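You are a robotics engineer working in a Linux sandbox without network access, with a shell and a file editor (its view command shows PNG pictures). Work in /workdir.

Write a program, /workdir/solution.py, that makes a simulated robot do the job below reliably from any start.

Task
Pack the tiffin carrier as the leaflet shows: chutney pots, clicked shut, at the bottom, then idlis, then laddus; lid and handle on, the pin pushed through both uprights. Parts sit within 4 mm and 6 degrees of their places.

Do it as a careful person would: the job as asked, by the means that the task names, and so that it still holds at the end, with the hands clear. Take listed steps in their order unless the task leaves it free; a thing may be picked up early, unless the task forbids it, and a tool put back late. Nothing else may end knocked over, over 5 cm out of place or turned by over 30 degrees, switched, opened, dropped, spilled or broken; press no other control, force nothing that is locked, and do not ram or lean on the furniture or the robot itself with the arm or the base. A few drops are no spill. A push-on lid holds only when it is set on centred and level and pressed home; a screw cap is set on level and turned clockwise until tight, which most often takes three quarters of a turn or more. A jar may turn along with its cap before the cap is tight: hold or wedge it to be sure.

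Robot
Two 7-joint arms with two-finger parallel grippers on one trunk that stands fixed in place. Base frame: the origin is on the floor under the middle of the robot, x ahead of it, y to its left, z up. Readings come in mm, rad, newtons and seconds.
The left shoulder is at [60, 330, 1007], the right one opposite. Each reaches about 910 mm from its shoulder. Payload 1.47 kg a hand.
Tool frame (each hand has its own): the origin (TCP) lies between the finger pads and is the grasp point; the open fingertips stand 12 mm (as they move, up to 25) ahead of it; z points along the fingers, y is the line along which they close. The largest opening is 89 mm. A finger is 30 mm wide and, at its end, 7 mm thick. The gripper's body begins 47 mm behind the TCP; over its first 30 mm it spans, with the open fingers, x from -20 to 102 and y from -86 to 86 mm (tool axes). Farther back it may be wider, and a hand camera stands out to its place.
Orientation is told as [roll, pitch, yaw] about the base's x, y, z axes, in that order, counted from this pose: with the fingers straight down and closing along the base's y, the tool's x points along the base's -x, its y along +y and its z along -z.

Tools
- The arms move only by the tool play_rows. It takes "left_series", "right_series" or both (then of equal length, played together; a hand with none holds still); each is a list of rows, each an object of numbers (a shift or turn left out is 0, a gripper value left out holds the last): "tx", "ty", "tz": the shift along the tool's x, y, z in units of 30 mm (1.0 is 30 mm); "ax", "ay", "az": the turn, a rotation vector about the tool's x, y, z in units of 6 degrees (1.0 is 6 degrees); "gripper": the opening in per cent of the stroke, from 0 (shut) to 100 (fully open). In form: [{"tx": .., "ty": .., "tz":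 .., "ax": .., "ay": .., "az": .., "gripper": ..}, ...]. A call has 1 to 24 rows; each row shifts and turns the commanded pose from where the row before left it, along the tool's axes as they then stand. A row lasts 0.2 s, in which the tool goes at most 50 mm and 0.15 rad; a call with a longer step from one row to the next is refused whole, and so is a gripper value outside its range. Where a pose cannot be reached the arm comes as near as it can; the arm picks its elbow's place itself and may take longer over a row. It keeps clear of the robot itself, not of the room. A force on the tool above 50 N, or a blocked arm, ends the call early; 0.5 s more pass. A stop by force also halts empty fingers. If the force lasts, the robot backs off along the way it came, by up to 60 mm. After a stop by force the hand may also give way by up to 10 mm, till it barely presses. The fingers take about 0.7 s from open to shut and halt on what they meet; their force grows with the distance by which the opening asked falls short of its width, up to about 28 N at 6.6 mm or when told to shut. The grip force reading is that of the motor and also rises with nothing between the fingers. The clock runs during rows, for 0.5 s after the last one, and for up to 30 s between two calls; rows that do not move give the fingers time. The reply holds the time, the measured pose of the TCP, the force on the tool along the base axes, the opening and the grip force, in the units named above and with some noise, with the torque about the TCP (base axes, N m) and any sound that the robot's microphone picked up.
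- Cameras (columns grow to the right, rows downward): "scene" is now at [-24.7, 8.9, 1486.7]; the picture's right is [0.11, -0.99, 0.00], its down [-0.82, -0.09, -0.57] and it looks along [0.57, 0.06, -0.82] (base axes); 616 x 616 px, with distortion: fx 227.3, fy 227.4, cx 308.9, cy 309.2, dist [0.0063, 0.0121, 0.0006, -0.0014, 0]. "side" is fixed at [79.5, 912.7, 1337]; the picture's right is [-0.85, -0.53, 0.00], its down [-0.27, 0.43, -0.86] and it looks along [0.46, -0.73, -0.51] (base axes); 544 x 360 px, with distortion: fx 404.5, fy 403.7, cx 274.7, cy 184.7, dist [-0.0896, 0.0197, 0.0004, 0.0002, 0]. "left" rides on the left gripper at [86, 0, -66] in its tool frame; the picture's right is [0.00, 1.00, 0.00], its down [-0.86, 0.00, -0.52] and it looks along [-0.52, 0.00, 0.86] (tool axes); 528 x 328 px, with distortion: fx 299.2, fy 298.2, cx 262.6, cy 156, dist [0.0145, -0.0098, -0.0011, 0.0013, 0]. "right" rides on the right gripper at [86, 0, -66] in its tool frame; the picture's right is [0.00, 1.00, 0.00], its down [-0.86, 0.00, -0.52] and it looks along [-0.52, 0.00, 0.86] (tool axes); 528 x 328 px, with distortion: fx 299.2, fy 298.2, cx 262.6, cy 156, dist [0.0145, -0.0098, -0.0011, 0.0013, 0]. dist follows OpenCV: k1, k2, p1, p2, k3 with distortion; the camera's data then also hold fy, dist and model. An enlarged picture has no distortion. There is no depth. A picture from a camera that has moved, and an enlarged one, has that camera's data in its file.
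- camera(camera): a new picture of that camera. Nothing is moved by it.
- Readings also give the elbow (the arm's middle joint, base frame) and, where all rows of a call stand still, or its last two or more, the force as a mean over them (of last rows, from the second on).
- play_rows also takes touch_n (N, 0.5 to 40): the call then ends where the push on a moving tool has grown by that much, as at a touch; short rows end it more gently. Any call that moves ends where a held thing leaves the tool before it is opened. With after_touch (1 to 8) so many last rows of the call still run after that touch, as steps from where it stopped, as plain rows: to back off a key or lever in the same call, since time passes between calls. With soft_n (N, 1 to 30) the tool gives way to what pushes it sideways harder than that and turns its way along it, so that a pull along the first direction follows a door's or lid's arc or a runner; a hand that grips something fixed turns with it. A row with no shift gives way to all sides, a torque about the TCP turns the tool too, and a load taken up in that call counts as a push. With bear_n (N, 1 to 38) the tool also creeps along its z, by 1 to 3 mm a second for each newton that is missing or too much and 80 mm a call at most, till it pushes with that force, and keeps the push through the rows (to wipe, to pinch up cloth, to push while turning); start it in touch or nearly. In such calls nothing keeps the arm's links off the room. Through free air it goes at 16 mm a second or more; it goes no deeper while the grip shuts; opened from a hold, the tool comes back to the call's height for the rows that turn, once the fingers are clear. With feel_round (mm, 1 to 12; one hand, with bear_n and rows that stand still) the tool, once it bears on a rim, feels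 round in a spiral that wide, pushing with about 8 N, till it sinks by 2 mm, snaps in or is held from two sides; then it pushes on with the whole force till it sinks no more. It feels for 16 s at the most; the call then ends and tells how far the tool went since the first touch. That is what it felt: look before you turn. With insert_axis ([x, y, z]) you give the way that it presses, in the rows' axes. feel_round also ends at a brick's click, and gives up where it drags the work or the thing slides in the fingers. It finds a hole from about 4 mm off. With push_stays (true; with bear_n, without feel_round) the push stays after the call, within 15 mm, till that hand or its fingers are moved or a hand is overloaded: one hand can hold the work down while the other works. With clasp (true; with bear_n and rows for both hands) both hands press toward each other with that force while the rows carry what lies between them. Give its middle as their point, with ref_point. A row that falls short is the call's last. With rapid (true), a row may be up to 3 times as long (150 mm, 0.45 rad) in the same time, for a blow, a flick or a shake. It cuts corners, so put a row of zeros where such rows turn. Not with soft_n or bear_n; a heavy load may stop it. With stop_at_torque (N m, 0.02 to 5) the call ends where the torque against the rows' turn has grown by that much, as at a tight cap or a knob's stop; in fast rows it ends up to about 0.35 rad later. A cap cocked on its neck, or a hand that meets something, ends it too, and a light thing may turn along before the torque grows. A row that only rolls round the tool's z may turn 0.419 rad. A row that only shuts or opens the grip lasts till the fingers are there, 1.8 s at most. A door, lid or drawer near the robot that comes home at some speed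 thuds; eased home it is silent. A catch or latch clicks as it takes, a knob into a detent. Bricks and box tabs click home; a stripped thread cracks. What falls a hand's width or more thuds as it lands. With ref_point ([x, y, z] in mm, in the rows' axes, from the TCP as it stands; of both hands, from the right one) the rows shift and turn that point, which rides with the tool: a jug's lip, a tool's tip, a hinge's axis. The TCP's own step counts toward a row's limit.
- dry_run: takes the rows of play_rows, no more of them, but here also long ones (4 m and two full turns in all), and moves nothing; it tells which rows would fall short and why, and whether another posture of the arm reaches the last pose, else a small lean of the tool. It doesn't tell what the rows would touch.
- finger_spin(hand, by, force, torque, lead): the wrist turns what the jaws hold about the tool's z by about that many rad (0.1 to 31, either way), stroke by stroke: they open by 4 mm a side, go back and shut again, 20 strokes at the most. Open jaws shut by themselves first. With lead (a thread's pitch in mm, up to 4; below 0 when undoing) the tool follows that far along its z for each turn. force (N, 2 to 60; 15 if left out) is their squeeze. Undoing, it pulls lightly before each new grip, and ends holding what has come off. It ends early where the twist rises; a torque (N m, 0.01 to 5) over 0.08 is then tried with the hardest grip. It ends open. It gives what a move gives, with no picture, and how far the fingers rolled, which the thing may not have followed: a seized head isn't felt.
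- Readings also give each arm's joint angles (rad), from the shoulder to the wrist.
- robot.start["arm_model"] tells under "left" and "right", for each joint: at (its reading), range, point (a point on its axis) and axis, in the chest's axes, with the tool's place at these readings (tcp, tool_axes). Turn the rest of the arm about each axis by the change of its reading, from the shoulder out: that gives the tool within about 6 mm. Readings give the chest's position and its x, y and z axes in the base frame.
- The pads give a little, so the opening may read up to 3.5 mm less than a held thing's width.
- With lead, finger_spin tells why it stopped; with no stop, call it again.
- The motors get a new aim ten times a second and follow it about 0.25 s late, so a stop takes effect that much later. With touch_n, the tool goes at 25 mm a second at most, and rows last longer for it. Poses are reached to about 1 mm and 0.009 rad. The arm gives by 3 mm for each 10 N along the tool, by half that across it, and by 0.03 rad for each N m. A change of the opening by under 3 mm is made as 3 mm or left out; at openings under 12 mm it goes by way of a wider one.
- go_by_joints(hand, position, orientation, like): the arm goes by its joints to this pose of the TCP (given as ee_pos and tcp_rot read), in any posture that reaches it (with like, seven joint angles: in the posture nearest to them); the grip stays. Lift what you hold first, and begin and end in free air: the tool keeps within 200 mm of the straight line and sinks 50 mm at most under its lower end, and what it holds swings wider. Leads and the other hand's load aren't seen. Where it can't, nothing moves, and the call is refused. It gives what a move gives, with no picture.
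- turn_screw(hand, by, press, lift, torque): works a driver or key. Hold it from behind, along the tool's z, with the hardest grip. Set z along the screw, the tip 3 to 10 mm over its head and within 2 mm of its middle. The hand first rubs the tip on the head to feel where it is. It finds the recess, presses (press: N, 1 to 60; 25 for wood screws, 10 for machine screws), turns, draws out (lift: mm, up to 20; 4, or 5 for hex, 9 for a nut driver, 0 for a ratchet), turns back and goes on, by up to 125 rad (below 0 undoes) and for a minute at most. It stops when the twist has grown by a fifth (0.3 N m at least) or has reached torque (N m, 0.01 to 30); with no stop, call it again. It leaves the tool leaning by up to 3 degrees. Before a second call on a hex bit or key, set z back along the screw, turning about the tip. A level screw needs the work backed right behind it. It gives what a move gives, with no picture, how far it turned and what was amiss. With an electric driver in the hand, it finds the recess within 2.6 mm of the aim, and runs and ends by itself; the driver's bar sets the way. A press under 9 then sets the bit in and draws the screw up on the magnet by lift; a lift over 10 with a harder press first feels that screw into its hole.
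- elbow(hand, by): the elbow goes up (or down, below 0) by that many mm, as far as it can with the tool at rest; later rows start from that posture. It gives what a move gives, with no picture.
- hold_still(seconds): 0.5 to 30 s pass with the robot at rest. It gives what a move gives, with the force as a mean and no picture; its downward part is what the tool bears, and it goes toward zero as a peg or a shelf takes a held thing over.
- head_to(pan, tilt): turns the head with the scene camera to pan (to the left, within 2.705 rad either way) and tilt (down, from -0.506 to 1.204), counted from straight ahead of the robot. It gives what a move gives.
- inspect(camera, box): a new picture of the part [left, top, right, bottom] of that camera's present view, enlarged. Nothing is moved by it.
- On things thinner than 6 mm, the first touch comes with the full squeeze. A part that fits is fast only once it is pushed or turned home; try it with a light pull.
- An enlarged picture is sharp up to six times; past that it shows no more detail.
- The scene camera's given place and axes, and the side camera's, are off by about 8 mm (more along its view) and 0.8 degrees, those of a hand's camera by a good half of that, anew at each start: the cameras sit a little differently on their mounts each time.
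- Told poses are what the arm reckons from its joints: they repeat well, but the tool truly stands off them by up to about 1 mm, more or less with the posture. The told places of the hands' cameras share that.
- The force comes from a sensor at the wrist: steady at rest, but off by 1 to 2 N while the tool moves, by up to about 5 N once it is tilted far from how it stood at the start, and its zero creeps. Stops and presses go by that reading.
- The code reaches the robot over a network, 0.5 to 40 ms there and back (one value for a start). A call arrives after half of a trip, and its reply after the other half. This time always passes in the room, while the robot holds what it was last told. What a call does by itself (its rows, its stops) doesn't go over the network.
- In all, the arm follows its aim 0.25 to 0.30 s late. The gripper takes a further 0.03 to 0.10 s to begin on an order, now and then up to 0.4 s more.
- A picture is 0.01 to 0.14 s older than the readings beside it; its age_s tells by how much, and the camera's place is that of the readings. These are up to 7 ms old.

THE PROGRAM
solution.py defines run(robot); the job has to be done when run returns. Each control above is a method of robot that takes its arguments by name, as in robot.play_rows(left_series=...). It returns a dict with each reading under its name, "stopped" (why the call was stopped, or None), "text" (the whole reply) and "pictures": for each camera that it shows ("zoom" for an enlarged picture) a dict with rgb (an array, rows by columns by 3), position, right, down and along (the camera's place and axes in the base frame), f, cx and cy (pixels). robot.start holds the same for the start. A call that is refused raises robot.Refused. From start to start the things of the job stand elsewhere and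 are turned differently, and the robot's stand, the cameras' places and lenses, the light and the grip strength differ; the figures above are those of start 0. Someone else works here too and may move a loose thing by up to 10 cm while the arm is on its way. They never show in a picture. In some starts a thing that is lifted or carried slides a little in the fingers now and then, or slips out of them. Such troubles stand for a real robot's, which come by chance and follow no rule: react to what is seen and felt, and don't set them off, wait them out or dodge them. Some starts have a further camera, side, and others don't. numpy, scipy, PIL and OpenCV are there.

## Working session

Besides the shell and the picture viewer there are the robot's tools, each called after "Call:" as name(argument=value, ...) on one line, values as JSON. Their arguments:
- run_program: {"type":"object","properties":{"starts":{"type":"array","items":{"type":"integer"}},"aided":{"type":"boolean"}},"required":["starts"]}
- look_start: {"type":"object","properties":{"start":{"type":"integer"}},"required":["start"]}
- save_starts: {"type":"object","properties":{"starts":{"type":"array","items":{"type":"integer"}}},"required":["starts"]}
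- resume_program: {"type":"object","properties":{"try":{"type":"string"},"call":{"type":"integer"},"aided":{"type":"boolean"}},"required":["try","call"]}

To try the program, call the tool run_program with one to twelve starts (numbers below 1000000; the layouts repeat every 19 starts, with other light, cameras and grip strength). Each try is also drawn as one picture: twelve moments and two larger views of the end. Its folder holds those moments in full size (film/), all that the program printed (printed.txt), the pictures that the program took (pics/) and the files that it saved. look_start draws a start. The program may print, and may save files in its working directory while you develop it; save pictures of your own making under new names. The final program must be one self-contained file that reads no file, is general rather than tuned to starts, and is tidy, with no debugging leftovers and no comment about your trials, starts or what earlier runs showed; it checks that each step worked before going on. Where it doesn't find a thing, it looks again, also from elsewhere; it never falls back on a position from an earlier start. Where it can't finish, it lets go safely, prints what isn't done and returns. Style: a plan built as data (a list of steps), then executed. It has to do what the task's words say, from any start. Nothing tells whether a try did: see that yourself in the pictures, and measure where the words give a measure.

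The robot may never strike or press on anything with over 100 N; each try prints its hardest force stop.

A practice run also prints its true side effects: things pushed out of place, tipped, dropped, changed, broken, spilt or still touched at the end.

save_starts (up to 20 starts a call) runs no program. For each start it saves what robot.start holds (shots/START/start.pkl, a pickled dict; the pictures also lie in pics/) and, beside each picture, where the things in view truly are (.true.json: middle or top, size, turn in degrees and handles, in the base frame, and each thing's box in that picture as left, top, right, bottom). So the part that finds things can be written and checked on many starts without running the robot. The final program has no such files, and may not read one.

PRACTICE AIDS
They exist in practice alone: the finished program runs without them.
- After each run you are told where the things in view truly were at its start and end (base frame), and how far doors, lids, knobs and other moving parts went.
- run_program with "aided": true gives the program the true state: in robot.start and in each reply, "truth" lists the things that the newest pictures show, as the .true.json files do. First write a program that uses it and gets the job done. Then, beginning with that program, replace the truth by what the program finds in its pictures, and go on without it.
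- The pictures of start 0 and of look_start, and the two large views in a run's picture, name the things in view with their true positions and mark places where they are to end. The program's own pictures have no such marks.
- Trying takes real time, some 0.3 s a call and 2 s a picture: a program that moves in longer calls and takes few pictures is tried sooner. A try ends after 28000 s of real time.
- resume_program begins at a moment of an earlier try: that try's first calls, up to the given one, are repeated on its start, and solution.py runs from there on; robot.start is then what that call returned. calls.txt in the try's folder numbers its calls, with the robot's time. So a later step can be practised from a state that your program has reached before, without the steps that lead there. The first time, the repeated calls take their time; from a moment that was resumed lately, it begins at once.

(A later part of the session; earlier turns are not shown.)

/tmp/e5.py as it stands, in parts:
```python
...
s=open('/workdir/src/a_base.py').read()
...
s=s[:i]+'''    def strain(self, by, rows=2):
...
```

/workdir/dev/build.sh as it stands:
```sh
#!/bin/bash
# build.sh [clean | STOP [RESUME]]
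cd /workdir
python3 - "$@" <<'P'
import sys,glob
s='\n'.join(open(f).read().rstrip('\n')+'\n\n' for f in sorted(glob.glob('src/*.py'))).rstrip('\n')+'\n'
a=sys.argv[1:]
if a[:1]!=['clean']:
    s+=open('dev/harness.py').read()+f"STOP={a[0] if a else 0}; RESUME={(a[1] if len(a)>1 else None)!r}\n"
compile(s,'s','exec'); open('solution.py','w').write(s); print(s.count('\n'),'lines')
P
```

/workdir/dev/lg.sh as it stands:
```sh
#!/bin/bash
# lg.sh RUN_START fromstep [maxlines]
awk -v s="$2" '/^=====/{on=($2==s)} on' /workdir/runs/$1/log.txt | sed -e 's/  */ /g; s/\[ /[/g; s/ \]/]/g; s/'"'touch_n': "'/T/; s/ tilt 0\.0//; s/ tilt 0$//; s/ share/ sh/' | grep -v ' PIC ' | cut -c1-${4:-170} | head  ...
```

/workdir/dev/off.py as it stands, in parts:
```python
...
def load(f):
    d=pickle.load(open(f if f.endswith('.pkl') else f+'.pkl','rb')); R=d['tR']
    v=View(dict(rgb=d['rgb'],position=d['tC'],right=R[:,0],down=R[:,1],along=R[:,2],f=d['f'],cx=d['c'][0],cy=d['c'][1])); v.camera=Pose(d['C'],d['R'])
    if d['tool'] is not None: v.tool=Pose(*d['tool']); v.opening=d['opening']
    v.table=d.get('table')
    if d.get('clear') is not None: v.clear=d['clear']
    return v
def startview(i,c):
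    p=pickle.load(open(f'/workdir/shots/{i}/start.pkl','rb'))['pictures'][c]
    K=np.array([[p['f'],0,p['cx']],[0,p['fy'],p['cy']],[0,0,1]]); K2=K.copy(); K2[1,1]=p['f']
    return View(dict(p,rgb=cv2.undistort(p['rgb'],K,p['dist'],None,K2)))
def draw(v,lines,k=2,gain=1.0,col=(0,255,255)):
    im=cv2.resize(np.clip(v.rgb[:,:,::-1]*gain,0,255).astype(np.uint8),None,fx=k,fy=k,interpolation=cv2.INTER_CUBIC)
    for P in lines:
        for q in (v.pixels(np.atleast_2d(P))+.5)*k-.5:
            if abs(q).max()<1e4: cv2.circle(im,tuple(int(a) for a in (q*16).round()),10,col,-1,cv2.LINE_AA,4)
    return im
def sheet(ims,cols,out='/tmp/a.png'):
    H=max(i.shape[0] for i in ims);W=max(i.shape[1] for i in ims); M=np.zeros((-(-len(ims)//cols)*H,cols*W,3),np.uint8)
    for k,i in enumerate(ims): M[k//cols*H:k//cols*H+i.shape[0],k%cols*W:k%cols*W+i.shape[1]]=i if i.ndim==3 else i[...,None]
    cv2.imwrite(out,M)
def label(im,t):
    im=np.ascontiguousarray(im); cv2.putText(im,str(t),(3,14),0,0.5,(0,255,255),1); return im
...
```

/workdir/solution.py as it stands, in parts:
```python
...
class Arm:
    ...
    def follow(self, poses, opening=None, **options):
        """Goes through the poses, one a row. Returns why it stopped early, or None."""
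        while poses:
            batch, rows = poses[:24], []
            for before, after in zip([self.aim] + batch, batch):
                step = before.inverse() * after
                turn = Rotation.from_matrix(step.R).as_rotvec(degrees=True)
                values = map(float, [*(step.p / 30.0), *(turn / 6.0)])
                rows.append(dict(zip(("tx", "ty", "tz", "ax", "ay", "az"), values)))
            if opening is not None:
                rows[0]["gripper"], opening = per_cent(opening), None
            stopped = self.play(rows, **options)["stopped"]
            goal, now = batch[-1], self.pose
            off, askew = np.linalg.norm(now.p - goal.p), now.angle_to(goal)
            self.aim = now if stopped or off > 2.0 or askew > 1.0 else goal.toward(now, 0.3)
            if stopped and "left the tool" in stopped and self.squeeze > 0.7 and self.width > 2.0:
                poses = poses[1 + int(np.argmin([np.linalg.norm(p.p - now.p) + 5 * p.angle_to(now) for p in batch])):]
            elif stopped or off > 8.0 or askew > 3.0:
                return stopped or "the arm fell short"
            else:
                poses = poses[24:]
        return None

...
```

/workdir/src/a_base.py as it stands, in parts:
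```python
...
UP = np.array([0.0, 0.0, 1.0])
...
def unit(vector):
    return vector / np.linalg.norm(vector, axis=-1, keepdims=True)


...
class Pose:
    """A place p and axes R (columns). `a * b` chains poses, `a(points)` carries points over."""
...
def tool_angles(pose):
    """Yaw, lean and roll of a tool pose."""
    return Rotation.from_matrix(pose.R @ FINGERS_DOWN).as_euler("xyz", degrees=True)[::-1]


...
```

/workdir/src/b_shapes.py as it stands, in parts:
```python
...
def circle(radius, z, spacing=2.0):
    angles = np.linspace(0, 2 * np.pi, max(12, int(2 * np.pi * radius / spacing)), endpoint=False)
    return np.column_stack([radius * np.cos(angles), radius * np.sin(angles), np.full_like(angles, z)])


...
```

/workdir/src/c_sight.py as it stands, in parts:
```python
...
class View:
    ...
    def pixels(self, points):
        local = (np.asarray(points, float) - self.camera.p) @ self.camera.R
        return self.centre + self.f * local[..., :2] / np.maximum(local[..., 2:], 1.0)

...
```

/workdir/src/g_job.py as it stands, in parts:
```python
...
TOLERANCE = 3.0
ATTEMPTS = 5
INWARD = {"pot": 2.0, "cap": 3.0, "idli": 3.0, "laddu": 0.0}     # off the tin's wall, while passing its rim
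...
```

Call:
resume_program(try="035_start40", call=20, aided=true)

```text
start 40: the program ran to its end; ended at 107 s after 65 calls; force stops 0; side effects: none; picture: runs/036_start40/film.png
truly, at the start (base frame, mm): tiffin carrier frame middle [706.0, 133.0, 830.0], turned 157.0 degrees; tiffin tin middle [684.0, 308.0, 764.0], turned -78.0 degrees; tiffin tin middle [657.0, 524.0, 764.0], turned -130.0 degrees; tiffin tin middle [462.0, 561.0, 764.0], turned -30.0 degrees; green chutney pot middle [550.0, 340.0, 755.0], turned -113.0 degrees; small idli middle [714.0, -6.0, 755.0], turned -88.0 degrees; boondi laddu middle [641.0, -14.0, 761.0], turned -88.0 degrees; green chutney pot middle [502.0, 258.0, 755.0], turned -58.0 degrees; small idli middle [717.0, -83.0, 755.0], turned -88.0 degrees; boondi laddu middle [644.0, -86.0, 761.0], turned -88.0 degrees; green chutney pot middle [558.0, 184.0, 755.0], turned -8.0 degrees; small idli middle [720.0, -160.0, 755.0], turned -88.0 degrees; boondi laddu middle [647.0, -157.0, 761.0], turned -88.0 degrees; tiffin lid middle [498.0, 30.0, 749.0], turned -95.0 degrees; tiffin handle middle [651.0, -275.0, 769.0], turned -179.0 degrees; tiffin locking pin middle [504.0, -252.0, 756.0], turned 177.0 degrees
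truly, at the end (base frame, mm): tiffin carrier frame middle [706.0, 133.0, 830.0], turned 157.0 degrees; tiffin tin middle [684.0, 308.0, 764.0], turned -78.0 degrees; tiffin tin middle [657.0, 524.0, 764.0], turned -130.0 degrees; tiffin tin middle [462.0, 561.0, 764.0], turned -30.0 degrees; green chutney pot middle [550.0, 340.0, 755.0], turned -113.0 degrees; small idli middle [714.0, -6.0, 755.0], turned -88.0 degrees; boondi laddu middle [641.0, -14.0, 761.0], turned -88.0 degrees; green chutney pot middle [502.0, 258.0, 755.0], turned -58.0 degrees; small idli middle [717.0, -83.0, 755.0], turned -88.0 degrees; boondi laddu middle [644.0, -86.0, 761.0], turned -88.0 degrees; green chutney pot middle [558.0, 184.0, 755.0], turned -8.0 degrees; small idli middle [720.0, -160.0, 755.0], turned -88.0 degrees; boondi laddu middle [647.0, -157.0, 761.0], turned -88.0 degrees; tiffin lid middle [498.0, 30.0, 749.0], turned -95.0 degrees; tiffin handle middle [651.0, -275.0, 769.0], turned -179.0 degrees; tiffin locking pin middle [504.0, -252.0, 756.0], turned 177.0 degrees
['t: 61.1', 'left hand out of reach, approached as far as the arm can: row 1']
['t: 62.0', 'left hand out of reach, approached as far as the arm can: row 1']
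['t: 74.8', 'left hand out of reach, approached as far as the arm can: row 1']
['t: 75.6', 'left hand out of reach, approached as far as the arm can: row 1']
['t: 91.0', 'left hand out of reach, approached as far as the arm can: row 1']
['t: 91.9', 'left hand out of reach, approached as far as the arm can: row 1']
```

```bash
cd /workdir; cat > dev/kin.py <<'E'
exec(open('/workdir/src/a_base.py').read())
import pickle
np.set_printoptions(precision=2,suppress=True,linewidth=200)
class K:
    def __init__(s,start,side):
        m=start['arm_model'][side]; ch=Pose(start['chest position'],np.array(start['chest axes']).T)
        s.at=np.array(m['at']); s.pt=ch(m['point']); s.ax=unit(np.array(m['axis'])@ch.R.T); s.rng=np.array(m['range']); s.tool=ch*Pose(m['tcp'],np.array(m['tool_axes']).T)
    def fk(s,q):
        T=Pose([0,0,0]); P=[];A=[]
        for i in range(7):
            P.append(T(s.pt[i])); A.append(T.R@s.ax[i]); R=Rotation.from_rotvec(s.ax[i]*(q[i]-s.at[i])).as_matrix(); T=T*Pose(s.pt[i]-R@s.pt[i],R)
        tool=T*s.tool; P=np.array(P);A=np.array(A); J=np.vstack([np.cross(A,tool.p-P).T,A.T]); return tool,P,J
E
cat > /tmp/k1.py <<'E'
exec(open('/workdir/dev/kin.py').read())
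d=pickle.load(open('/workdir/runs/036_start40/kin.pkl','rb')); k=K(d['start'],'left'); o=d['out']
for a,b in zip(o,o[1:]):
    t,P,J=k.fk(b['q']); _,_,Jm=k.fk((a['q']+b['q'])/2); n=np.linalg.svd(Jm/np.array([500,500,500,1,1,1])[:,None])[2][-1]; n*=np.sign(n[0]); dq=b['q']-a['q']
    S=P[1]; out=unit((P[4]-S)*[1,1,0]); acr=np.cross(UP,out)
    print(b['kind'],np.degrees(b['q']).round(0).astype(int),'yaw %.0f'%tool_angles(Pose(b['p'],b['R']))[0],'E',b['elbow'].round().astype(int),'acr %.0f'%(acr@(b['elbow']-S)),'null %.1f'%np.degrees(n@dq),'|dq| %.0f'%np.degrees(np.linalg.norm(dq)),'n',n, 'fk %.1f'%np.linalg.norm(t.p-b['p']))
E
python3 /tmp/k1.py | cut -c1-150
```

```text
move0 [ 18 -16 -23 125  -6  70 103] yaw -76 E [  34  360 1302] acr 33 null -0.6 |dq| 14 n [ 0.72 -0.08 -0.64 -0.   -0.2   0.02  0.17] fk 0.1
move0 [ 21 -17 -23 124  -7  72  85] yaw -97 E [  32  363 1302] acr 36 null -0.8 |dq| 19 n [ 0.72 -0.08 -0.63 -0.01 -0.21  0.02  0.18] fk 0.4
move0 [ 24 -17 -23 122  -7  74  66] yaw -118 E [  30  366 1301] acr 38 null -0.9 |dq| 19 n [ 0.72 -0.09 -0.62 -0.01 -0.21  0.03  0.19] fk 0.6
move0 [ 28 -18 -23 121  -7  76  48] yaw -139 E [  30  369 1301] acr 40 null -0.8 |dq| 19 n [ 0.72 -0.09 -0.62 -0.01 -0.22  0.03  0.19] fk 0.4
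move0 [ 33 -19 -26 119  -8  78  30] yaw -160 E [  32  376 1300] acr 46 null 2.4 |dq| 19 n [ 0.73 -0.1  -0.61 -0.01 -0.22  0.03  0.2 ] fk 0.6
move0 [ 37 -19 -27 117  -9  80  11] yaw 178 E [  34  379 1299] acr 48 null -0.9 |dq| 19 n [ 0.73 -0.11 -0.6  -0.01 -0.22  0.04  0.21] fk 0.2
move0 [ 40 -18 -28 115  -8  82  -8] yaw 157 E [  39  379 1300] acr 47 null -0.9 |dq| 20 n [ 0.73 -0.12 -0.59 -0.01 -0.22  0.04  0.21] fk 0.5
move0 [ 46 -19 -30 113  -9  84 -26] yaw 136 E [  43  385 1299] acr 52 null 2.6 |dq| 19 n [ 0.74 -0.13 -0.59 -0.01 -0.22  0.04  0.21] fk 0.5
move0 [ 49 -18 -31 111  -9  85 -40] yaw 120 E [  49  384 1300] acr 51 null -0.7 |dq| 14 n [ 0.74 -0.13 -0.58 -0.01 -0.23  0.04  0.21] fk 0.6
move1 [ 46 -18 -28 111  -8  85 -25] yaw 136 E [  47  379 1300] acr 46 null -0.7 |dq| 16 n [ 0.74 -0.13 -0.59 -0.01 -0.22  0.04  0.2 ] fk 0.6
move1 [ 42 -17 -25 111  -7  85  -3] yaw 158 E [  44  374 1301] acr 41 null -0.9 |dq| 22 n [ 0.74 -0.11 -0.6  -0.01 -0.21  0.03  0.19] fk 0.4
move1 [ 38 -17 -22 111  -6  85  18] yaw -180 E [  43  369 1302] acr 36 null -0.9 |dq| 22 n [ 0.74 -0.09 -0.6  -0.01 -0.2   0.03  0.18] fk 0.8
move1 [ 35 -16 -19 111  -5  85  39] yaw -157 E [  42  363 1302] acr 29 null -0.9 |dq| 22 n [ 0.74 -0.08 -0.61 -0.   -0.19  0.02  0.18] fk 0.7
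move1 [ 34 -16 -19 111  -5  85  62] yaw -135 E [  42  363 1302] acr 29 null 3.5 |dq| 22 n [ 0.74 -0.07 -0.61 -0.   -0.18  0.02  0.17] fk 0.4
move1 [ 31 -16 -16 111  -4  85  82] yaw -113 E [  40  359 1303] acr 25 null -1.0 |dq| 21 n [ 0.74 -0.06 -0.62 -0.   -0.18  0.02  0.17] fk 0.7
move1 [ 28 -16 -14 111  -3  84 104] yaw -91 E [  38  355 1303] acr 21 null -0.8 |dq| 22 n [ 0.74 -0.05 -0.62 -0.   -0.18  0.01  0.17] fk 0.6
move1 [ 24 -16 -11 111  -3  84 125] yaw -69 E [  37  351 1303] acr 17 null -0.9 |dq| 22 n [ 0.74 -0.04 -0.62 -0.   -0.18  0.01  0.16] fk 0.4
move1 [ 23 -16 -10 111  -3  84 134] yaw -60 E [  37  349 1303] acr 14 null -0.3 |dq| 9 n [ 0.74 -0.04 -0.62 -0.   -0.17  0.01  0.16] fk 0.5
move2 [ 25 -16 -11 111  -3  84 118] yaw -76 E [  37  351 1303] acr 16 null -0.5 |dq| 16 n [ 0.74 -0.04 -0.62 -0.   -0.17  0.01  0.16] fk 0.4
move2 [ 30 -16 -15 111  -4  84  98] yaw -97 E [  39  358 1303] acr 24 null 3.7 |dq| 21 n [ 0.74 -0.05 -0.62 -0.   -0.18  0.01  0.16] fk 0.6
move2 [ 32 -16 -17 111  -5  84  77] yaw -119 E [  40  361 1302] acr 27 null -1.0 |dq| 22 n [ 0.74 -0.06 -0.62 -0.   -0.18  0.02  0.17] fk 0.5
move2 [ 34 -16 -19 111  -5  85  55] yaw -141 E [  42  363 1302] acr 29 null -0.9 |dq| 21 n [ 0.74 -0.07 -0.61 -0.   -0.18  0.02  0.17] fk 0.8
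move2 [ 36 -16 -21 111  -5  85  34] yaw -163 E [  43  366 1302] acr 33 null -0.8 |dq| 22 n [ 0.74 -0.07 -0.61 -0.   -0.19  0.02  0.17] fk 0.6
move2 [ 38 -17 -23 111  -6  85  13] yaw 175 E [  43  369 1302] acr 35 null -0.8 |dq| 21 n [ 0.74 -0.08 -0.61 -0.   -0.19  0.02  0.18] fk 0.4
move2 [ 43 -17 -27 111  -8  85  -7] yaw 154 E [  46  376 1301] acr 43 null 2.8 |dq| 21 n [ 0.74 -0.1  -0.6  -0.01 -0.2   0.03  0.19] fk 0.1
move2 [ 46 -18 -28 111  -8  85 -29] yaw 132 E [  46  380 1300] acr 47 null -1.0 |dq| 22 n [ 0.74 -0.12 -0.59 -0.01 -0.21  0.03  0.2 ] fk 1.0
move2 [ 49 -18 -31 111  -9  85 -50] yaw 110 E [  48  384 1299] acr 51 null -0.9 |dq| 21 n [ 0.74 -0.13 -0.58 -0.01 -0.22  0.04  0.2 ] fk 0.6
move2 [ 54 -19 -35 111 -11  86 -70] yaw 88 E [  51  393 1298] acr 61 null 2.3 |dq| 22 n [ 0.74 -0.15 -0.57 -0.01 -0.23  0.05  0.22] fk 0.5
move2 [ 55 -19 -36 111 -11  86 -78] yaw 80 E [  52  394 1298] acr 62 null -0.4 |dq| 8 n [ 0.74 -0.17 -0.56 -0.01 -0.25  0.05  0.23] fk 0.5
elbow [ 35 -16 -19 111  -5  85 -83] yaw 80 E [  42  364 1302] acr 30 null -27.3 |dq| 27 n [ 0.74 -0.12 -0.59 -0.01 -0.21  0.03  0.2 ] fk 0.8
elbow [ 35 -16 -19 111  -5  85 -83] yaw 80 E [  42  364 1302] acr 30 null 0.1 |dq| 0 n [ 0.74 -0.07 -0.61 -0.   -0.19  0.02  0.17] fk 0.6
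move3 [ 36  -6 -17 108  -6  75 -79] yaw 80 E [  84  331 1304] acr 9 null -0.4 |dq| 15 n [ 0.74 -0.05 -0.65 -0.   -0.14  0.01  0.12] fk 0.4
move3 [ 38   9 -14  99  -8  66 -73] yaw 80 E [ 145  280 1288] acr -8 null -0.8 |dq| 21 n [ 0.7   0.01 -0.71  0.    0.02 -0.   -0.02] fk 1.0
move3 [ 39  17 -13  94 -10  64 -71] yaw 80 E [ 170  257 1273] acr -13 null -0.5 |dq| 10 n [ 0.65  0.03 -0.73  0.01  0.19 -0.02 -0.12] fk 0.6
move4 [ 37  15 -16  95 -10  66 -60] yaw 95 E [ 169  266 1276] acr -15 null -0.7 |dq| 12 n [ 0.63  0.04 -0.73  0.01  0.23 -0.03 -0.15] fk 0.3
move4 [ 34  15 -20  94  -9  70 -48] yaw 116 E [ 174  276 1276] acr -19 null -1.0 |dq| 14 n [ 0.63  0.05 -0.73  0.01  0.22 -0.03 -0.14] fk 0.3
move4 [ 29  18 -24  91  -7  75 -36] yaw 137 E [ 190  282 1271] acr -26 null -0.8 |dq| 15 n [ 0.62  0.07 -0.73  0.01  0.23 -0.03 -0.16] fk 0.8
move4 [ 23  23 -28  85  -3  80 -26] yaw 158 E [ 213  291 1259] acr -33 null -0.9 |dq| 16 n [ 0.58  0.1  -0.73  0.    0.27 -0.02 -0.18] fk 1.0
move4 [ 16  30 -32  76   2  86 -17] yaw 177 E [ 243  306 1240] acr -40 null -0.7 |dq| 18 n [ 0.53  0.13 -0.74  0.    0.34 -0.   -0.21] fk 1.2
move4 [ 15  31 -32  74   3  87 -16] yaw 180 E [ 248  308 1236] acr -42 null -0.1 |dq| 3 n [ 0.49  0.15 -0.74 -0.    0.38  0.01 -0.23] fk 0.9
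elbow [  7  29 -21  74  -2  87 -12] yaw 180 E [ 245  325 1240] acr -26 null -15.2 |dq| 15 n [ 0.5   0.12 -0.74 -0.    0.36  0.   -0.22] fk 0.7
elbow [  7  29 -21  74  -2  87 -12] yaw 180 E [ 245  325 1240] acr -26 null 0.0 |dq| 0 n [ 0.52  0.09 -0.75  0.    0.35 -0.01 -0.21] fk 0.6
move5 [ 12  15 -22  86  -2  88   3] yaw -166 E [ 183  325 1278] acr -19 null -0.3 |dq| 24 n [ 0.57  0.08 -0.75  0.    0.27 -0.01 -0.18] fk 0.6
move5 [ 15  -3 -21  95  -3  94  27] yaw -147 E [  96  340 1302] acr 5 null -0.2 |dq| 32 n [ 0.68  0.03 -0.73  0.    0.07 -0.   -0.06] fk 0.5
move5 [ 15 -20 -14 101  -5 100  54] yaw -128 E [  13  356 1300] acr 30 null -0.2 |dq| 33 n [ 0.75 -0.05 -0.63 -0.   -0.13  0.01  0.12] fk 0.2
move5 [ 14 -25 -10 102  -5 103  64] yaw -120 E [ -12  358 1294] acr 32 null -0.2 |dq| 12 n [ 0.78 -0.06 -0.54 -0.01 -0.21  0.02  0.24] fk 0.4
move6 [ 18 -23 -10 104  -4  99  52] yaw -136 E [  -1  359 1297] acr 26 null -0.4 |dq| 13 n [ 0.78 -0.06 -0.53 -0.01 -0.22  0.02  0.25] fk 0.8
move6 [ 22 -19 -10 106  -3  94  36] yaw -156 E [  18  357 1301] acr 20 null -0.6 |dq| 18 n [ 0.77 -0.05 -0.56 -0.   -0.21  0.02  0.22] fk 0.6
move6 [ 26 -15 -10 106  -2  88  19] yaw -178 E [  42  349 1304] acr 14 null -0.4 |dq| 19 n [ 0.76 -0.04 -0.6  -0.   -0.18  0.01  0.18] fk 0.3
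move6 [ 29  -8  -9 105  -1  84   2] yaw 162 E [  71  334 1304] acr 7 null -0.3 |dq| 19 n [ 0.74 -0.02 -0.65 -0.   -0.13  0.    0.12] fk 0.6
move6 [ 31  -2  -8 102   0  80 -17] yaw 140 E [ 101  314 1301] acr 1 null -0.2 |dq| 20 n [ 0.72 -0.01 -0.68 -0.   -0.06  0.    0.05] fk 0.2
move6 [ 32   6  -6  98   1  76 -35] yaw 119 E [ 131  292 1294] acr -3 null -0.4 |dq| 21 n [ 0.7   0.   -0.71  0.    0.02  0.   -0.02] fk 0.6
move6 [ 32  14  -4  92   1  74 -53] yaw 98 E [ 165  268 1278] acr -3 null -0.3 |dq| 21 n [ 0.66  0.01 -0.73 -0.    0.13  0.   -0.09] fk 0.5
move6 [ 32  17  -2  89   1  74 -61] yaw 90 E [ 178  259 1271] acr -3 null -0.2 |dq| 9 n [ 0.63  0.01 -0.74 -0.    0.21  0.   -0.14] fk 0.9
elbow [ 32  17  -2  89   1  73 -61] yaw 90 E [ 178  260 1271] acr -2 null -0.0 |dq| 0 n [ 0.62  0.01 -0.74 -0.    0.23  0.   -0.15] fk 1.1
elbow [ 32  17  -2  89   1  73 -61] yaw 90 E [ 178  260 1271] acr -2 null 0.0 |dq| 0 n [ 0.62  0.01 -0.74 -0.    0.23  0.   -0.15] fk 1.6
move7 [ 27  13  -1  98  14  65 -70] yaw 90 E [ 164  279 1281] acr -1 null -0.4 |dq| 21 n [ 0.63  0.01 -0.73 -0.    0.21  0.02 -0.14] fk 0.6
move7 [ 24  11  -1 102  21  61 -76] yaw 90 E [ 158  287 1285] acr -1 null -0.2 |dq| 12 n [ 0.66  0.   -0.73 -0.01  0.17  0.04 -0.11] fk 0.7
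move8 [ 26   8  -1 107  20  54 -61] yaw 105 E [ 143  291 1290] acr -1 null -0.3 |dq| 18 n [ 0.67  0.   -0.72 -0.01  0.14  0.04 -0.09] fk 0.4
move8 [ 29   5  -2 112  13  46 -36] yaw 125 E [ 127  295 1295] acr -1 null -0.4 |dq| 27 n [ 0.69  0.   -0.72 -0.01  0.1   0.02 -0.07] fk 1.0
move8 [ 31   3  -2 114   3  42  -8] yaw 145 E [ 120  296 1296] acr -0 null -0.4 |dq| 30 n [ 0.7   0.   -0.71 -0.    0.07  0.01 -0.05] fk 0.5
move8 [ 33   4  -2 114  -8  43  21] yaw 165 E [ 121  292 1296] acr -1 null -0.4 |dq| 32 n [ 0.7   0.   -0.71  0.    0.07 -0.   -0.05] fk 0.3
move8 [ 35   5  -2 111 -15  48  41] yaw 180 E [ 126  286 1294] acr -0 null -0.4 |dq| 22 n [ 0.69  0.   -0.71  0.    0.08 -0.01 -0.06] fk 0.3
move9 [ 45  29 -12  74 -10  90 125] yaw -90 E [ 199  206 1239] acr -15 null 0.9 |dq| 104 n [ 0.62  0.02 -0.73  0.01  0.23 -0.04 -0.15] fk 0.6
move10 [ 23 -26 -43 130 -19  71  80] yaw -90 E [ -13  400 1287] acr 97 null 5.9 |dq| 100 n [ 0.7   0.01 -0.71  0.    0.02 -0.   -0.01] fk 0.6
```

```bash
cd /workdir; dev/build.sh 20 /workdir/runs/035_start40/state19.pkl; sed -i 's/^ATTEMPTS = 5/ATTEMPTS = 1/; s/poses\[:24\]/poses[:4]/; s/poses\[24:\]/poses[4:]/' solution.py
```

```text
2040 lines
```

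Call:
resume_program(try="035_start40", call=431, aided=true)

```text
start 40: the program ran to its end; ended at 759 s after 15 calls; force stops 0; side effects: none; picture: runs/037_start40/film.png
truly, at the start (base frame, mm): tiffin carrier frame middle [706.0, 133.0, 830.0], turned 157.0 degrees; tiffin tin middle [684.0, 308.0, 764.0], turned -78.0 degrees; tiffin tin middle [657.0, 524.0, 764.0], turned -130.0 degrees; tiffin tin middle [462.0, 561.0, 764.0], turned -30.0 degrees; green chutney pot middle [550.0, 340.0, 755.0], turned -113.0 degrees; small idli middle [714.0, -6.0, 755.0], turned -88.0 degrees; boondi laddu middle [641.0, -14.0, 761.0], turned -88.0 degrees; green chutney pot middle [502.0, 258.0, 755.0], turned -58.0 degrees; small idli middle [717.0, -83.0, 755.0], turned -88.0 degrees; boondi laddu middle [644.0, -86.0, 761.0], turned -88.0 degrees; green chutney pot middle [558.0, 184.0, 755.0], turned -8.0 degrees; small idli middle [720.0, -160.0, 755.0], turned -88.0 degrees; boondi laddu middle [647.0, -157.0, 761.0], turned -88.0 degrees; tiffin lid middle [498.0, 30.0, 749.0], turned -95.0 degrees; tiffin handle middle [651.0, -275.0, 769.0], turned -179.0 degrees; tiffin locking pin middle [504.0, -252.0, 756.0], turned 177.0 degrees
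truly, at the end (base frame, mm): tiffin carrier frame middle [606.0, 103.0, 830.0], turned 88.0 degrees; tiffin tin middle [607.0, 104.0, 768.0], turned 88.0 degrees; tiffin tin middle [607.0, 104.0, 812.0], turned -92.0 degrees; tiffin tin middle [606.0, 103.0, 856.0], turned 88.0 degrees; green chutney pot middle [590.0, 79.0, 763.0], turned -55.0 degrees; small idli middle [635.0, 104.0, 803.0], turned -73.0 degrees; boondi laddu middle [631.0, 101.0, 854.0], turned -2.0 degrees; green chutney pot middle [595.0, 131.0, 763.0], turned -105.0 degrees; small idli middle [593.0, 131.0, 803.0], turned 49.0 degrees; boondi laddu middle [593.0, 124.0, 854.0], turned 28.0 degrees; green chutney pot middle [638.0, 103.0, 763.0], turned 52.0 degrees; small idli middle [591.0, 78.0, 803.0], turned 94.0 degrees; boondi laddu middle [594.0, 83.0, 854.0], turned -157.0 degrees; tiffin lid middle [607.0, 102.0, 884.0], turned 99.0 degrees; tiffin handle middle [651.0, -275.0, 769.0], turned -179.0 degrees; tiffin locking pin middle [504.0, -252.0, 756.0], turned 177.0 degrees
put the handle on: the right hand was stopped on its way: stopped in row 2 (right hand): the arm was blocked (forearm on something outside); the commanded pose is now the measured one
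failed
```

```bash
cd /workdir; cat > dev/k2.py <<'E'
exec(open('/workdir/dev/kin.py').read())
import sys
d=pickle.load(open(f'/workdir/runs/{sys.argv[1]}/kin.pkl','rb')); side=sys.argv[2]; k=K(d['start'],side); o=[c for c in d['calls'] if c['h']==side and int(sys.argv[3])<=c['n']<=int(sys.argv[4])]
for a,b in zip(o[:1]+o,o):
    a['q'],b['q']=np.array(a['q']),np.array(b['q']); t,P,J=k.fk(b['q']); _,_,Jm=k.fk((a['q']+b['q'])/2); n=np.linalg.svd(Jm/np.array([500,500,500,1,1,1])[:,None])[2][-1]; n*=np.sign(n[0]); dq=b['q']-a['q']
    S=P[1]; out=unit((P[4]-S)*[1,1,0]); acr=np.cross(UP,out)
    print(b['n'],b['name'][:4],np.degrees(b['q']).round(0).astype(int),t.p.round().astype(int),tool_angles(t).round().astype(int),'E',np.round(b['elbow']).astype(int),'W',P[4].round().astype(int),'acr %.0f'%(acr@(b['elbow']-S)),'null %.1f'%np.degrees(n@dq),(b['stopped'] or '')[:20])
E
python3 dev/k2.py 037_start40 right 0 999
```

```text
5 play [-20 -20  22 101   8  99 -36] [ 414 -275 1169] [-143   -1   -1] E [  17 -293 1299] W [ 346 -278 1418] acr 44 null 0.0 
6 play [-20 -10  33  98   9  93   3] [ 455 -193 1130] [-171   -3   -3] E [  65 -301 1303] W [ 398 -221 1380] acr 26 null 0.7 
7 play [-16   3  40  94   6  84  43] [ 498 -110 1091] [161  -5  -5] E [ 124 -313 1297] W [ 442 -170 1336] acr -9 null 0.3 
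8 play [-5 16 40 89 -3 73 82] [ 540  -27 1053] [133  -7  -7] E [ 182 -306 1277] W [ 474 -111 1288] acr -36 null 0.7 
9 play [  9  29  35  79 -13  65 120] [ 581   55 1013] [104  -9  -9] E [ 232 -271 1243] W [ 498  -42 1238] acr -45 null -2.3 
10 play [ 20  37  28  69 -18  64 139] [605 100 992] [ 89 -10 -10] E [ 253 -234 1212] W [ 511    5 1213] acr -38 null 0.8 
12 play [  2  31  37  81 -12  61 107] [617  10 987] [111 -10 -10] E [ 247 -293 1235] W [ 532  -88 1210] acr -52 null -1.7 
13 play [-14  31  41  83  -7  68  67] [ 631 -103  978] [139 -10 -10] E [ 247 -341 1238] W [ 564 -194 1211] acr -59 null 2.1 
14 play [-23  37  44  75 -11  81  32] [ 644 -214  971] [166 -10 -10] E [ 264 -379 1218] W [ 604 -290 1215] acr -64 null -1.0 
15 play [-24  37  44  74 -12  82  29] [ 646 -224  972] [169 -10 -10] E [ 264 -381 1217] W [ 605 -297 1216] acr -63 null 0.2 stopped in row 2 (ri
```

```bash
cd /workdir; cat > /tmp/w1.py <<'E'
exec(open('/workdir/dev/off.py').read())
ims=[]
for i,run in ((40,'035_start40'),(41,'035_start41'),(39,'035_start39'),(42,'035_start42')):
    d=pickle.load(open(f'/workdir/runs/{run}/state01.pkl','rb')); top=d['top']; y=top[:,1].min(); print(i,top.min(0),top.max(0))
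    v=startview(i,'scene'); L=[]
    for z in (740,1160):
        L.append(np.array([[x,y,z] for x in range(-200,1001,50)],float))
    L.append(np.array([[1000,y,z] for z in range(740,1300,20)],float))
    im=draw(v,L,2,1.4); ims.append(label(im[250:900,600:],i))
sheet(ims,2)
E
python3 /tmp/w1.py
```

```text
40 [ 352.  -492.   740.1] [996.  752.  740.1]
41 [ 208.  -488.   739.4] [908.  756.  739.4]
39 [ 396.  -492.   739.8] [996.  752.  739.8]
42 [ 400.  -592.   740.5] [996.  652.  740.5]
```

View /tmp/a.png

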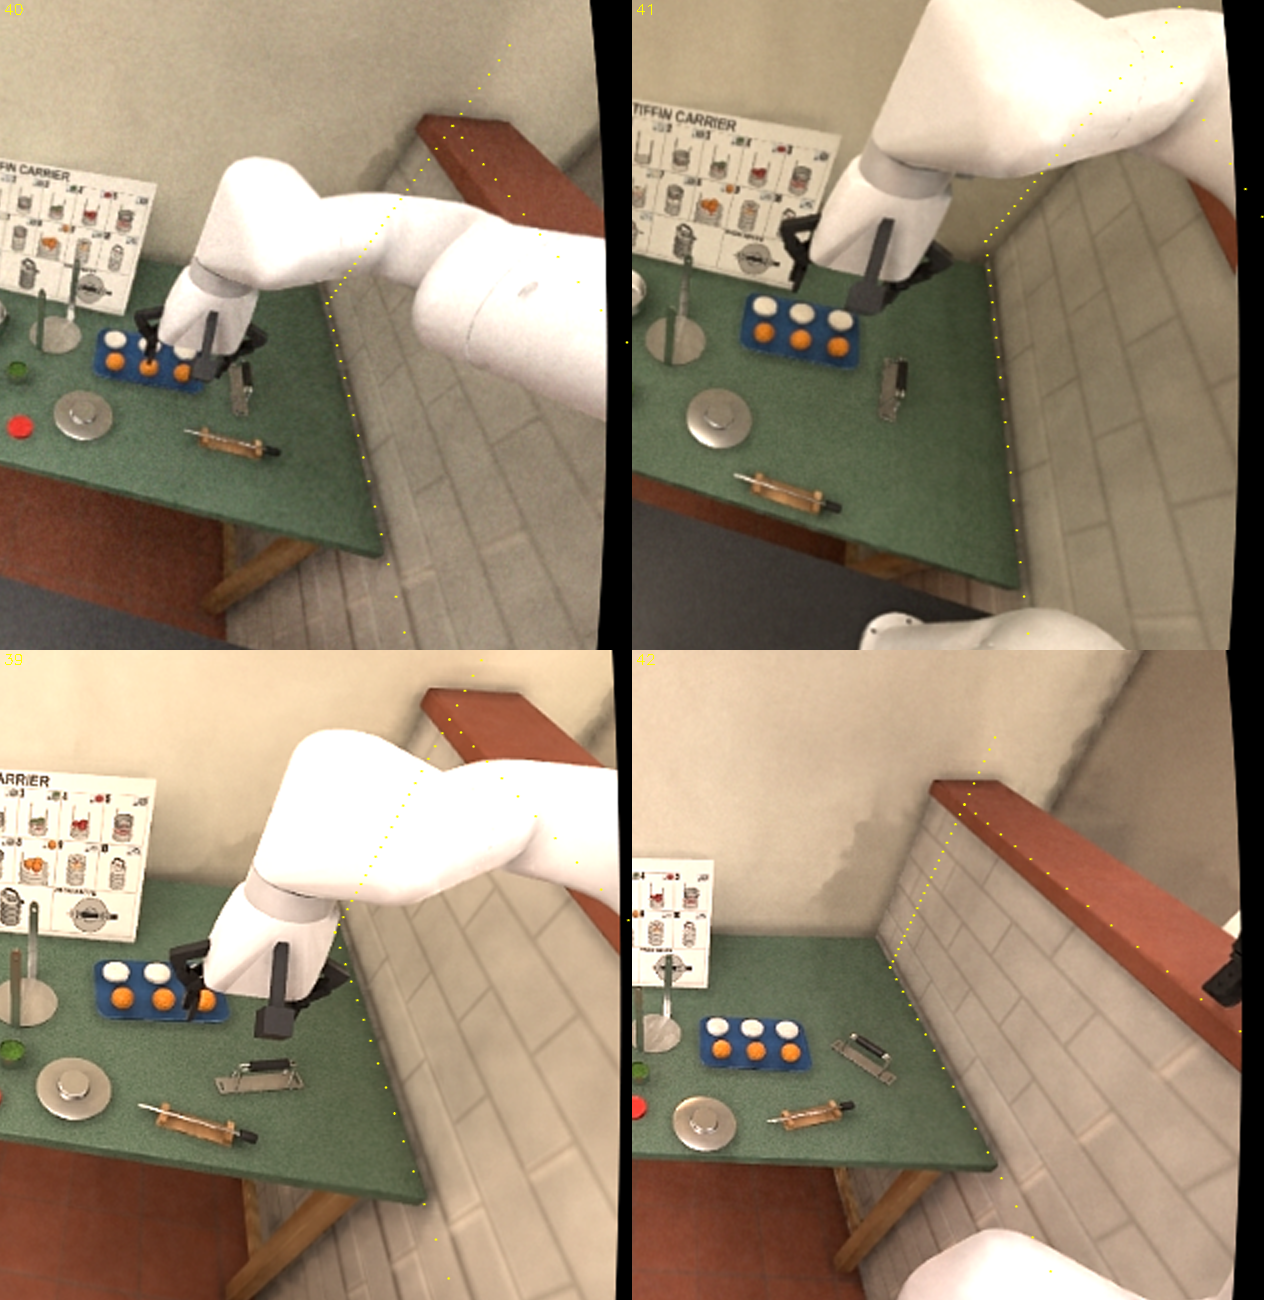

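```bash
cd /workdir; cat > /tmp/w2.py <<'E'
exec(open('/workdir/dev/off.py').read()); exec(open('/workdir/dev/kin.py').read().split('\n',1)[1])
ims=[]
for i,cam,box in ((39,'scene',(280,100,616,420)),(0,'scene',(0,100,336,420)),(0,'side',(100,0,436,320)),(40,'scene',(280,100,616,420))):
    st=pickle.load(open(f'/workdir/shots/{i}/start.pkl','rb')); v=startview(i,cam); L=[];M=[]
    for side in ('left','right'):
        k=K(st,side); t,P,J=k.fk(k.at); A=J[3:].T
        for a,b in zip(P,[*P[1:],t.p]): L.append(np.linspace(a,b,12))
        for j in (1,3,5):
            for s in (-100,-50,50,100): M.append((P[j]+s*A[j],s))
        print(i,side,A[3].round(2),A[5].round(2))
    im=draw(v,L,1.8,1.0,(255,0,0))
    for p,s in M:
        q=((v.pixels(p)+.5)*1.8).astype(int); cv2.circle(im,tuple(map(int,q)),3,(0,0,255) if s>0 else (0,160,0),-1)
    x0,y0,x1,y1=[int(b*1.8) for b in box]; ims.append(label(im[y0:y1,x0:x1],i))
sheet(ims,2)
E
python3 /tmp/w2.py
```

```text
39 left [ 0.37  0.92 -0.12] [0.4  0.92 0.  ]
39 right [-0.55  0.79  0.27] [-0.63  0.78  0.  ]
0 left [ 0.37  0.92 -0.11] [ 0.39  0.92 -0.  ]
0 right [0.61 0.79 0.01] [0.61 0.79 0.  ]
0 left [ 0.37  0.92 -0.11] [ 0.39  0.92 -0.  ]
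0 right [0.61 0.79 0.01] [0.61 0.79 0.  ]
40 left [ 0.22  0.91 -0.36] [ 0.36  0.93 -0.  ]
40 right [-0.5   0.86 -0.01] [-0.5   0.86 -0.  ]
```

View /tmp/a.png

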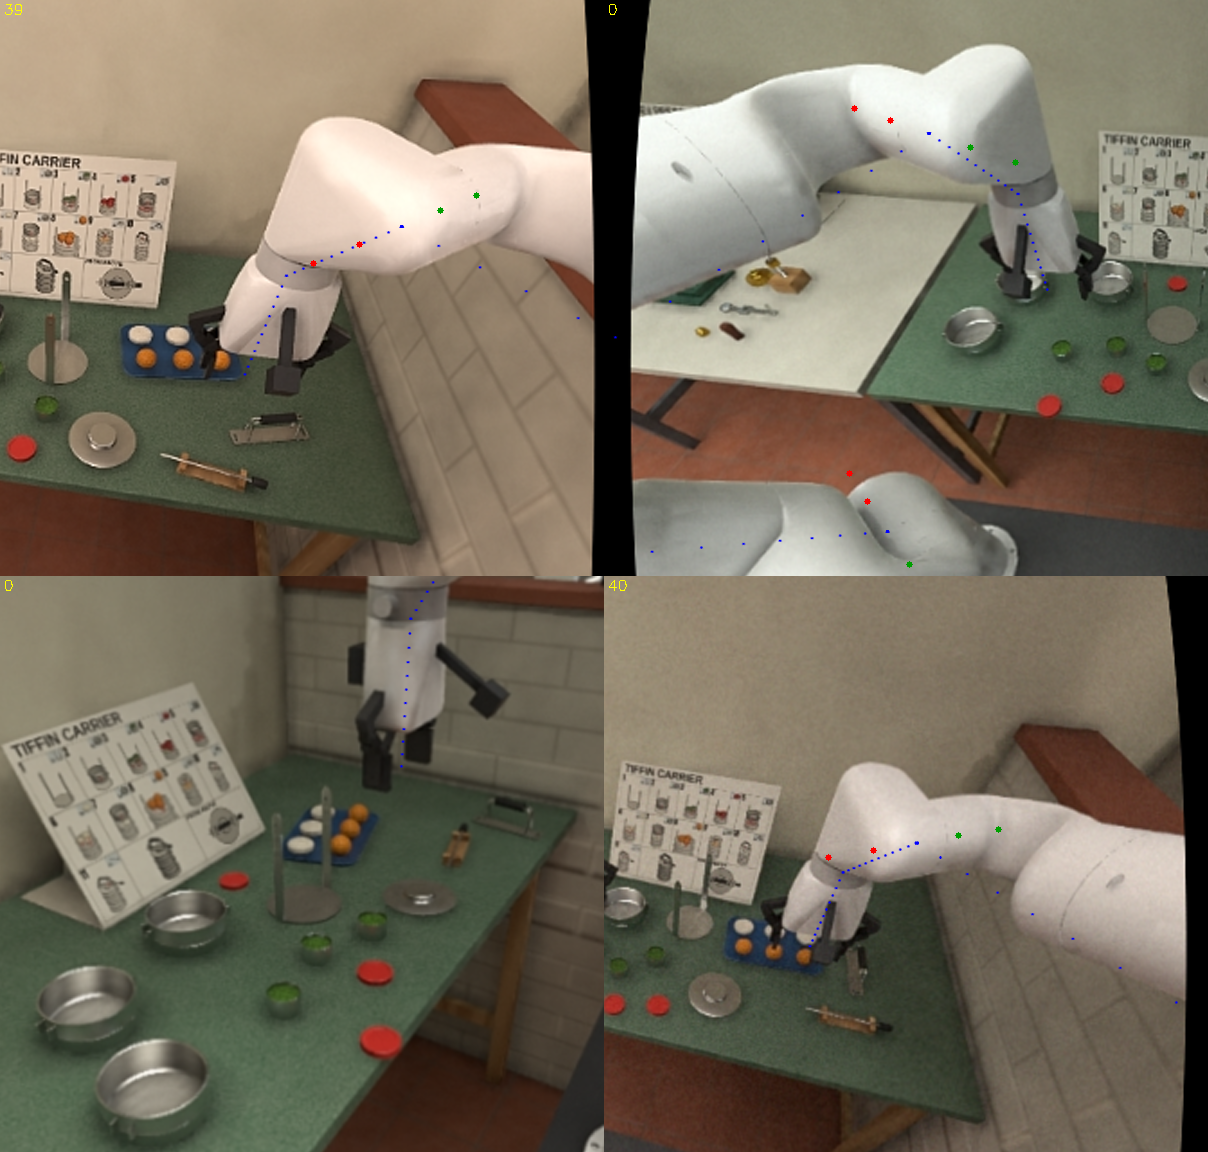

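```bash
cd /workdir; dev/lg.sh 035_start39 20 200 200 | grep -v "^ fit\|hold" | sed -n '2,14p;44,75p'; echo; dev/lg.sh 035_start42 20 34 200 | tail -24
```

```text
 plan pin [456.6 -252.1 755.8] ('right', array([-99.6, 0. , 0.]), array([-89., 0., 0.]), np.float64(3.4)) 0.0 s
411 play r 5 t 711.1 [629.4 -31.4 1018.1] [-89.4 0.1 0.] F [-0.1 0. 0.2] w 59.7 0.1 
413 play r 17 t 715.4 [454.2 -257.6 827.4] [-99.8 -0.2 -0.2] F [-0.1 -0.1 0.3] w 33.5 0.0 
415 play r 10 {T4.0} t 718.9 [455. -255.1 771.1] [-99.4 -0.1 0.2] F [-0.1 -0.1 -0.1] w 33.5 0.1 
 short 0.3
416 play r 2 t 720.2 [455.1 -255.1 771.1] [-99.4 -0.1 0.2] F [-0.1 0.2 -0.1] w 15.9 27.9 
417 play r 5 t 721.8 [455. -255.9 826.] [-99.4 -0.1 0.2] F [-0.2 -0.1 -0.2] w 15.9 28.1 
418 play r 18 t 726.0 [631.5 -184.3 918.2] [-89. -0.3 0.1] F [0. 0.3 0.] w 15.9 28.0 
419 play l 12 t 729.0 [646. 125.6 1077.9] [-100.3 -9.8 -0.1] F [-0.1 0.4 -0.2] w 88.8 0.1 
421 play l 16 t 731.9 [547.6 -12.8 1028.7] [-126.3 48.5 -0.3] F [-0.3 0.9 -0.3] w 88.8 0.1 ['left hand out of reach, approached as far as the arm can: row 11 (row 11: t']
!!! TROUBLE the left hand was stopped on its way: the arm fell short
422 play r 4 t 733.2 [631.4 -184.2 937.6] [-89. -0.3 0.1] F [0. 0. -0.6] w 15.7 28.2 
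423 play l 13 t 736.4 [376.4 339.6 1199.3] [-119.7 0.1 0.1] F [0.1 0. -0.1] w 88.8 0.0 
458 play r 10 {T4.0} t 813.0 [454.3 -254.8 770.1] [-99.1 0.2 0.2] F [-0.4 0.1 0.1] w 34.3 0.1 
 short -0.7
459 play r 2 t 814.4 [454.3 -254.9 770.] [-99.1 0.2 0.1] F [-0.6 0.2 0.1] w 15.7 27.9 
460 play r 5 t 816.0 [454.5 -255.4 825.4] [-99.1 0.2 0.1] F [-0.2 0.3 -0.3] w 15.7 27.4 
461 play r 18 t 820.1 [634.9 -184.9 916.4] [-88.5 0.1 0.1] F [-0.4 0.4 -0.3] w 15.7 27.0 
462 play l 12 t 823.2 [645.6 125. 1078.7] [-99.9 -10. 0.] F [0.3 0.1 -0.2] w 88.8 0.0 
464 play l 16 t 826.0 [542.3 -17.7 1028.7] [-126.6 50.4 0.1] F [-0.3 0.4 -0.3] w 88.8 0.0 ['left hand out of reach, approached as far as the arm can: row 11 (row 11: t']
!!! TROUBLE the left hand was stopped on its way: the arm fell short
465 play r 4 t 827.4 [634.4 -185. 936.2] [-88.5 0.1 0.] F [-0.3 0.2 -0.3] w 15.7 27.0 
466 play l 13 t 830.8 [380.8 341.7 1199.6] [-120.3 -0.4 0.1] F [0. 0. 0.1] w 88.8 0.1 
467 elbo l 0 {'hand': 'left', 'by': 100.0} t 832.1 [381.5 341.2 1199.1] [-120.4 -0.3 0.1] F [0.2 0. -0.1] w 88.8 0.1 ['left hand out of reach, approached as far as the arm can: row 1']
468 elbo l 0 {'hand': 'left', 'by': 100.0} t 833.2 [381.6 341.3 1198.9] [-120.4 -0.3 0.1] F [0.1 0.1 -0.3] w 88.8 0.1 ['left hand out of reach, approached as far as the arm can: row 1']
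469 play r 18 t 837.4 [454.5 -255.1 824.6] [-98.6 0.1 0.3] F [-0.6 0.1 -0.1] w 15.7 28.3 
470 play r 12 {T4.0} t 841.3 [455.7 -254.7 770.1] [-99.1 0.3 0.3] F [-0.6 0.1 1.1] w 15.7 28.0 ['stopped in row 12 ']
 short 0.1
471 play r 2 t 842.5 [454.6 -254.8 770.3] [-99.1 0.3 0.3] F [-0.1 0.3 -0.1] w 27.3 0.0 
472 play r 5 t 844.1 [455.4 -254.7 825.1] [-99.1 0.3 0.4] F [-0.4 0.1 -0.4] w 27.3 0.1 
473 play r 15 t 847.7 [380.8 -341.4 1200.] [-119.7 0.2 -0.3] F [-0.3 0.1 -0.1] w 27.3 0.0 
 plan pin [457.3 -250.7 755.8] ('right', array([-98.9, 0. , 0.]), array([-87.6, 0. , 0.]), np.float64(3.3)) 0.0 s
477 play r 13 t 854.5 [630.5 -31.8 1015.7] [-87.4 0.1 -0.1] F [-0.3 0.5 -0.2] w 60.5 0.0 
479 play r 17 t 858.7 [455.9 -256.1 825.7] [-98.9 0. -0.4] F [-0.1 0.4 0.] w 34.3 0.0 
481 play r 10 {T4.0} t 862.0 [455.8 -254.9 770.9] [-98.9 0.1 0.] F [-0.3 0. 0.] w 34.3 0.0 
 short 0.1
482 play r 2 t 863.4 [455.8 -254.9 770.8] [-98.9 0.1 0.] F [-0.2 0.2 0.] w 15.9 27.7 
483 play r 5 t 865.0 [455.4 -254.9 826.4] [-98.9 0.1 0.] F [0. 0. -0.3] w 15.7 27.6 
484 play r 18 t 869.2 [636.8 -185.8 917.5] [-87.4 0. -0.1] F [-0.9 -0.4 -0.4] w 15.7 27.5 
485 play l 12 t 872.2 [645.5 126. 1078.9] [-99.7 -10. -0.2] F [0.1 0. -0.1] w 88.8 0.0 
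487 play l 16 t 876.1 [492.6 -87.4 1003.] [-139.1 80.1 0.8] F [-0.4 1.2 -0.1] w 88.8 0.1 
489 play r 1 t 877.0 [629.1 -185.7 916.4] [-89.6 0. -0.1] F [-0.5 0. -0.4] w 15.7 27.8 
491 play r 7 {T4.0} t 880.0 [628.7 -165.3 917.] [-89.8 0. -0.1] F [0.6 -0.4 -0.2] w 15.7 27.8 
 short -0.4
493 play r 14 {T4.0} t 886.2 [627.3 -61.9 916.9] [-89.7 0. -0.1] F [1.3 -0.5 -0.6] w 15.9 28.0 

470 play r 5 t 756.4 [516.7 -358. 827.2] [-74.6 0.2 0.2] F [0.2 -0.1 -0.1] w 15.8 28.1 
471 play r 18 t 760.5 [565.8 -202.3 917.5] [-88.8 0.3 0.3] F [-0.2 -0.2 -0.4] w 15.8 27.8 
472 play l 19 t 765.0 [613.3 95.8 1080.1] [-120.1 -10.1 0.] F [-0.7 0.5 0.5] w 88.9 0.0 
474 play l 15 t 768.6 [427.6 -105.2 1004.7] [-140.1 79.9 -0.3] F [-0.2 0.2 0.4] w 88.9 0.1 
 fit upright [562. 39.1 740.4] yaw -89.3 d [0. 0.3 -0.1] sup 0.53 sh 1.00 ERR frame [0. 0.1 0.4] -0
 fit shaft [565.7 -198. 904.9] yaw 91.2 tilt 0.3 d [0.2 -1.2 0.8] sup 0.49 sh 0.73 ERR pin [0.1 -0.5 10.5] 68 tilt 90
476 play r 1 t 769.4 [565.3 -200.6 915.2] [-89.4 0.3 0.2] F [-0.2 0.1 -0.5] w 15.5 28.2 
477 hold [-0.2, 0.0, 0.8] 0.1 [-0.2, 0.1, -0.5] 27.6 
478 play r 7 {T4.0} t 772.4 [564.3 -180.7 915.6] [-89.3 0.4 0.2] F [-0.5 -0.4 0.5] w 15.5 27.9 
 short -0.6
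479 hold [-0.2, 0.0, 0.8] 0.0 [-0.3, -0.3, 0.3] 28.3 
480 play r 14 {T4.0} t 778.6 [563.3 -76.9 916.] [-89.3 0.6 0.2] F [0. -0.4 -0.3] w 15.5 27.4 
 short -0.4
481 hold [-0.2, 0.1, 0.7] 0.1 [0.2, -0.2, -0.3] 27.8 
482 play r 7 {T4.0} t 781.6 [563.5 -55.4 916.] [-89.3 0.6 0.2] F [-0.1 -0.6 0.2] w 15.5 27.5 
 short 0.1
483 hold [-0.2, -0.1, 0.7] 0.1 [-0.2, -0.4, 0.0] 28.0 
484 play r 4 {T4.0} t 784.0 [563.4 -47.7 915.8] [-89.3 0.6 0.2] F [-0.4 -0.9 2.4] w 15.5 28.2 
 short 0.3
485 hold [-0.2, 0.0, 0.7] 0.1 [0.1, -0.5, 2.4] 28.2 
486 play r 2 t 786.1 [563.2 -47.5 915.5] [-89.3 0.7 0.2] F [0.2 -0.6 0.] w 27.4 0.0 
487 play r 5 t 787.7 [563.2 -47.4 971.] [-89.3 0.7 0.3] F [0.2 -0.6 -0.3] w 27.4 0.1 
 fit pin [563.5 -40.2 903.] yaw 89.0 d [0.1 1.8 0.] sup 0.57 sh 0.61 ERR handle [2.8 -4.7 9.] -1
!!! TROUBLE the pin sits 3.3 mm from its place
```

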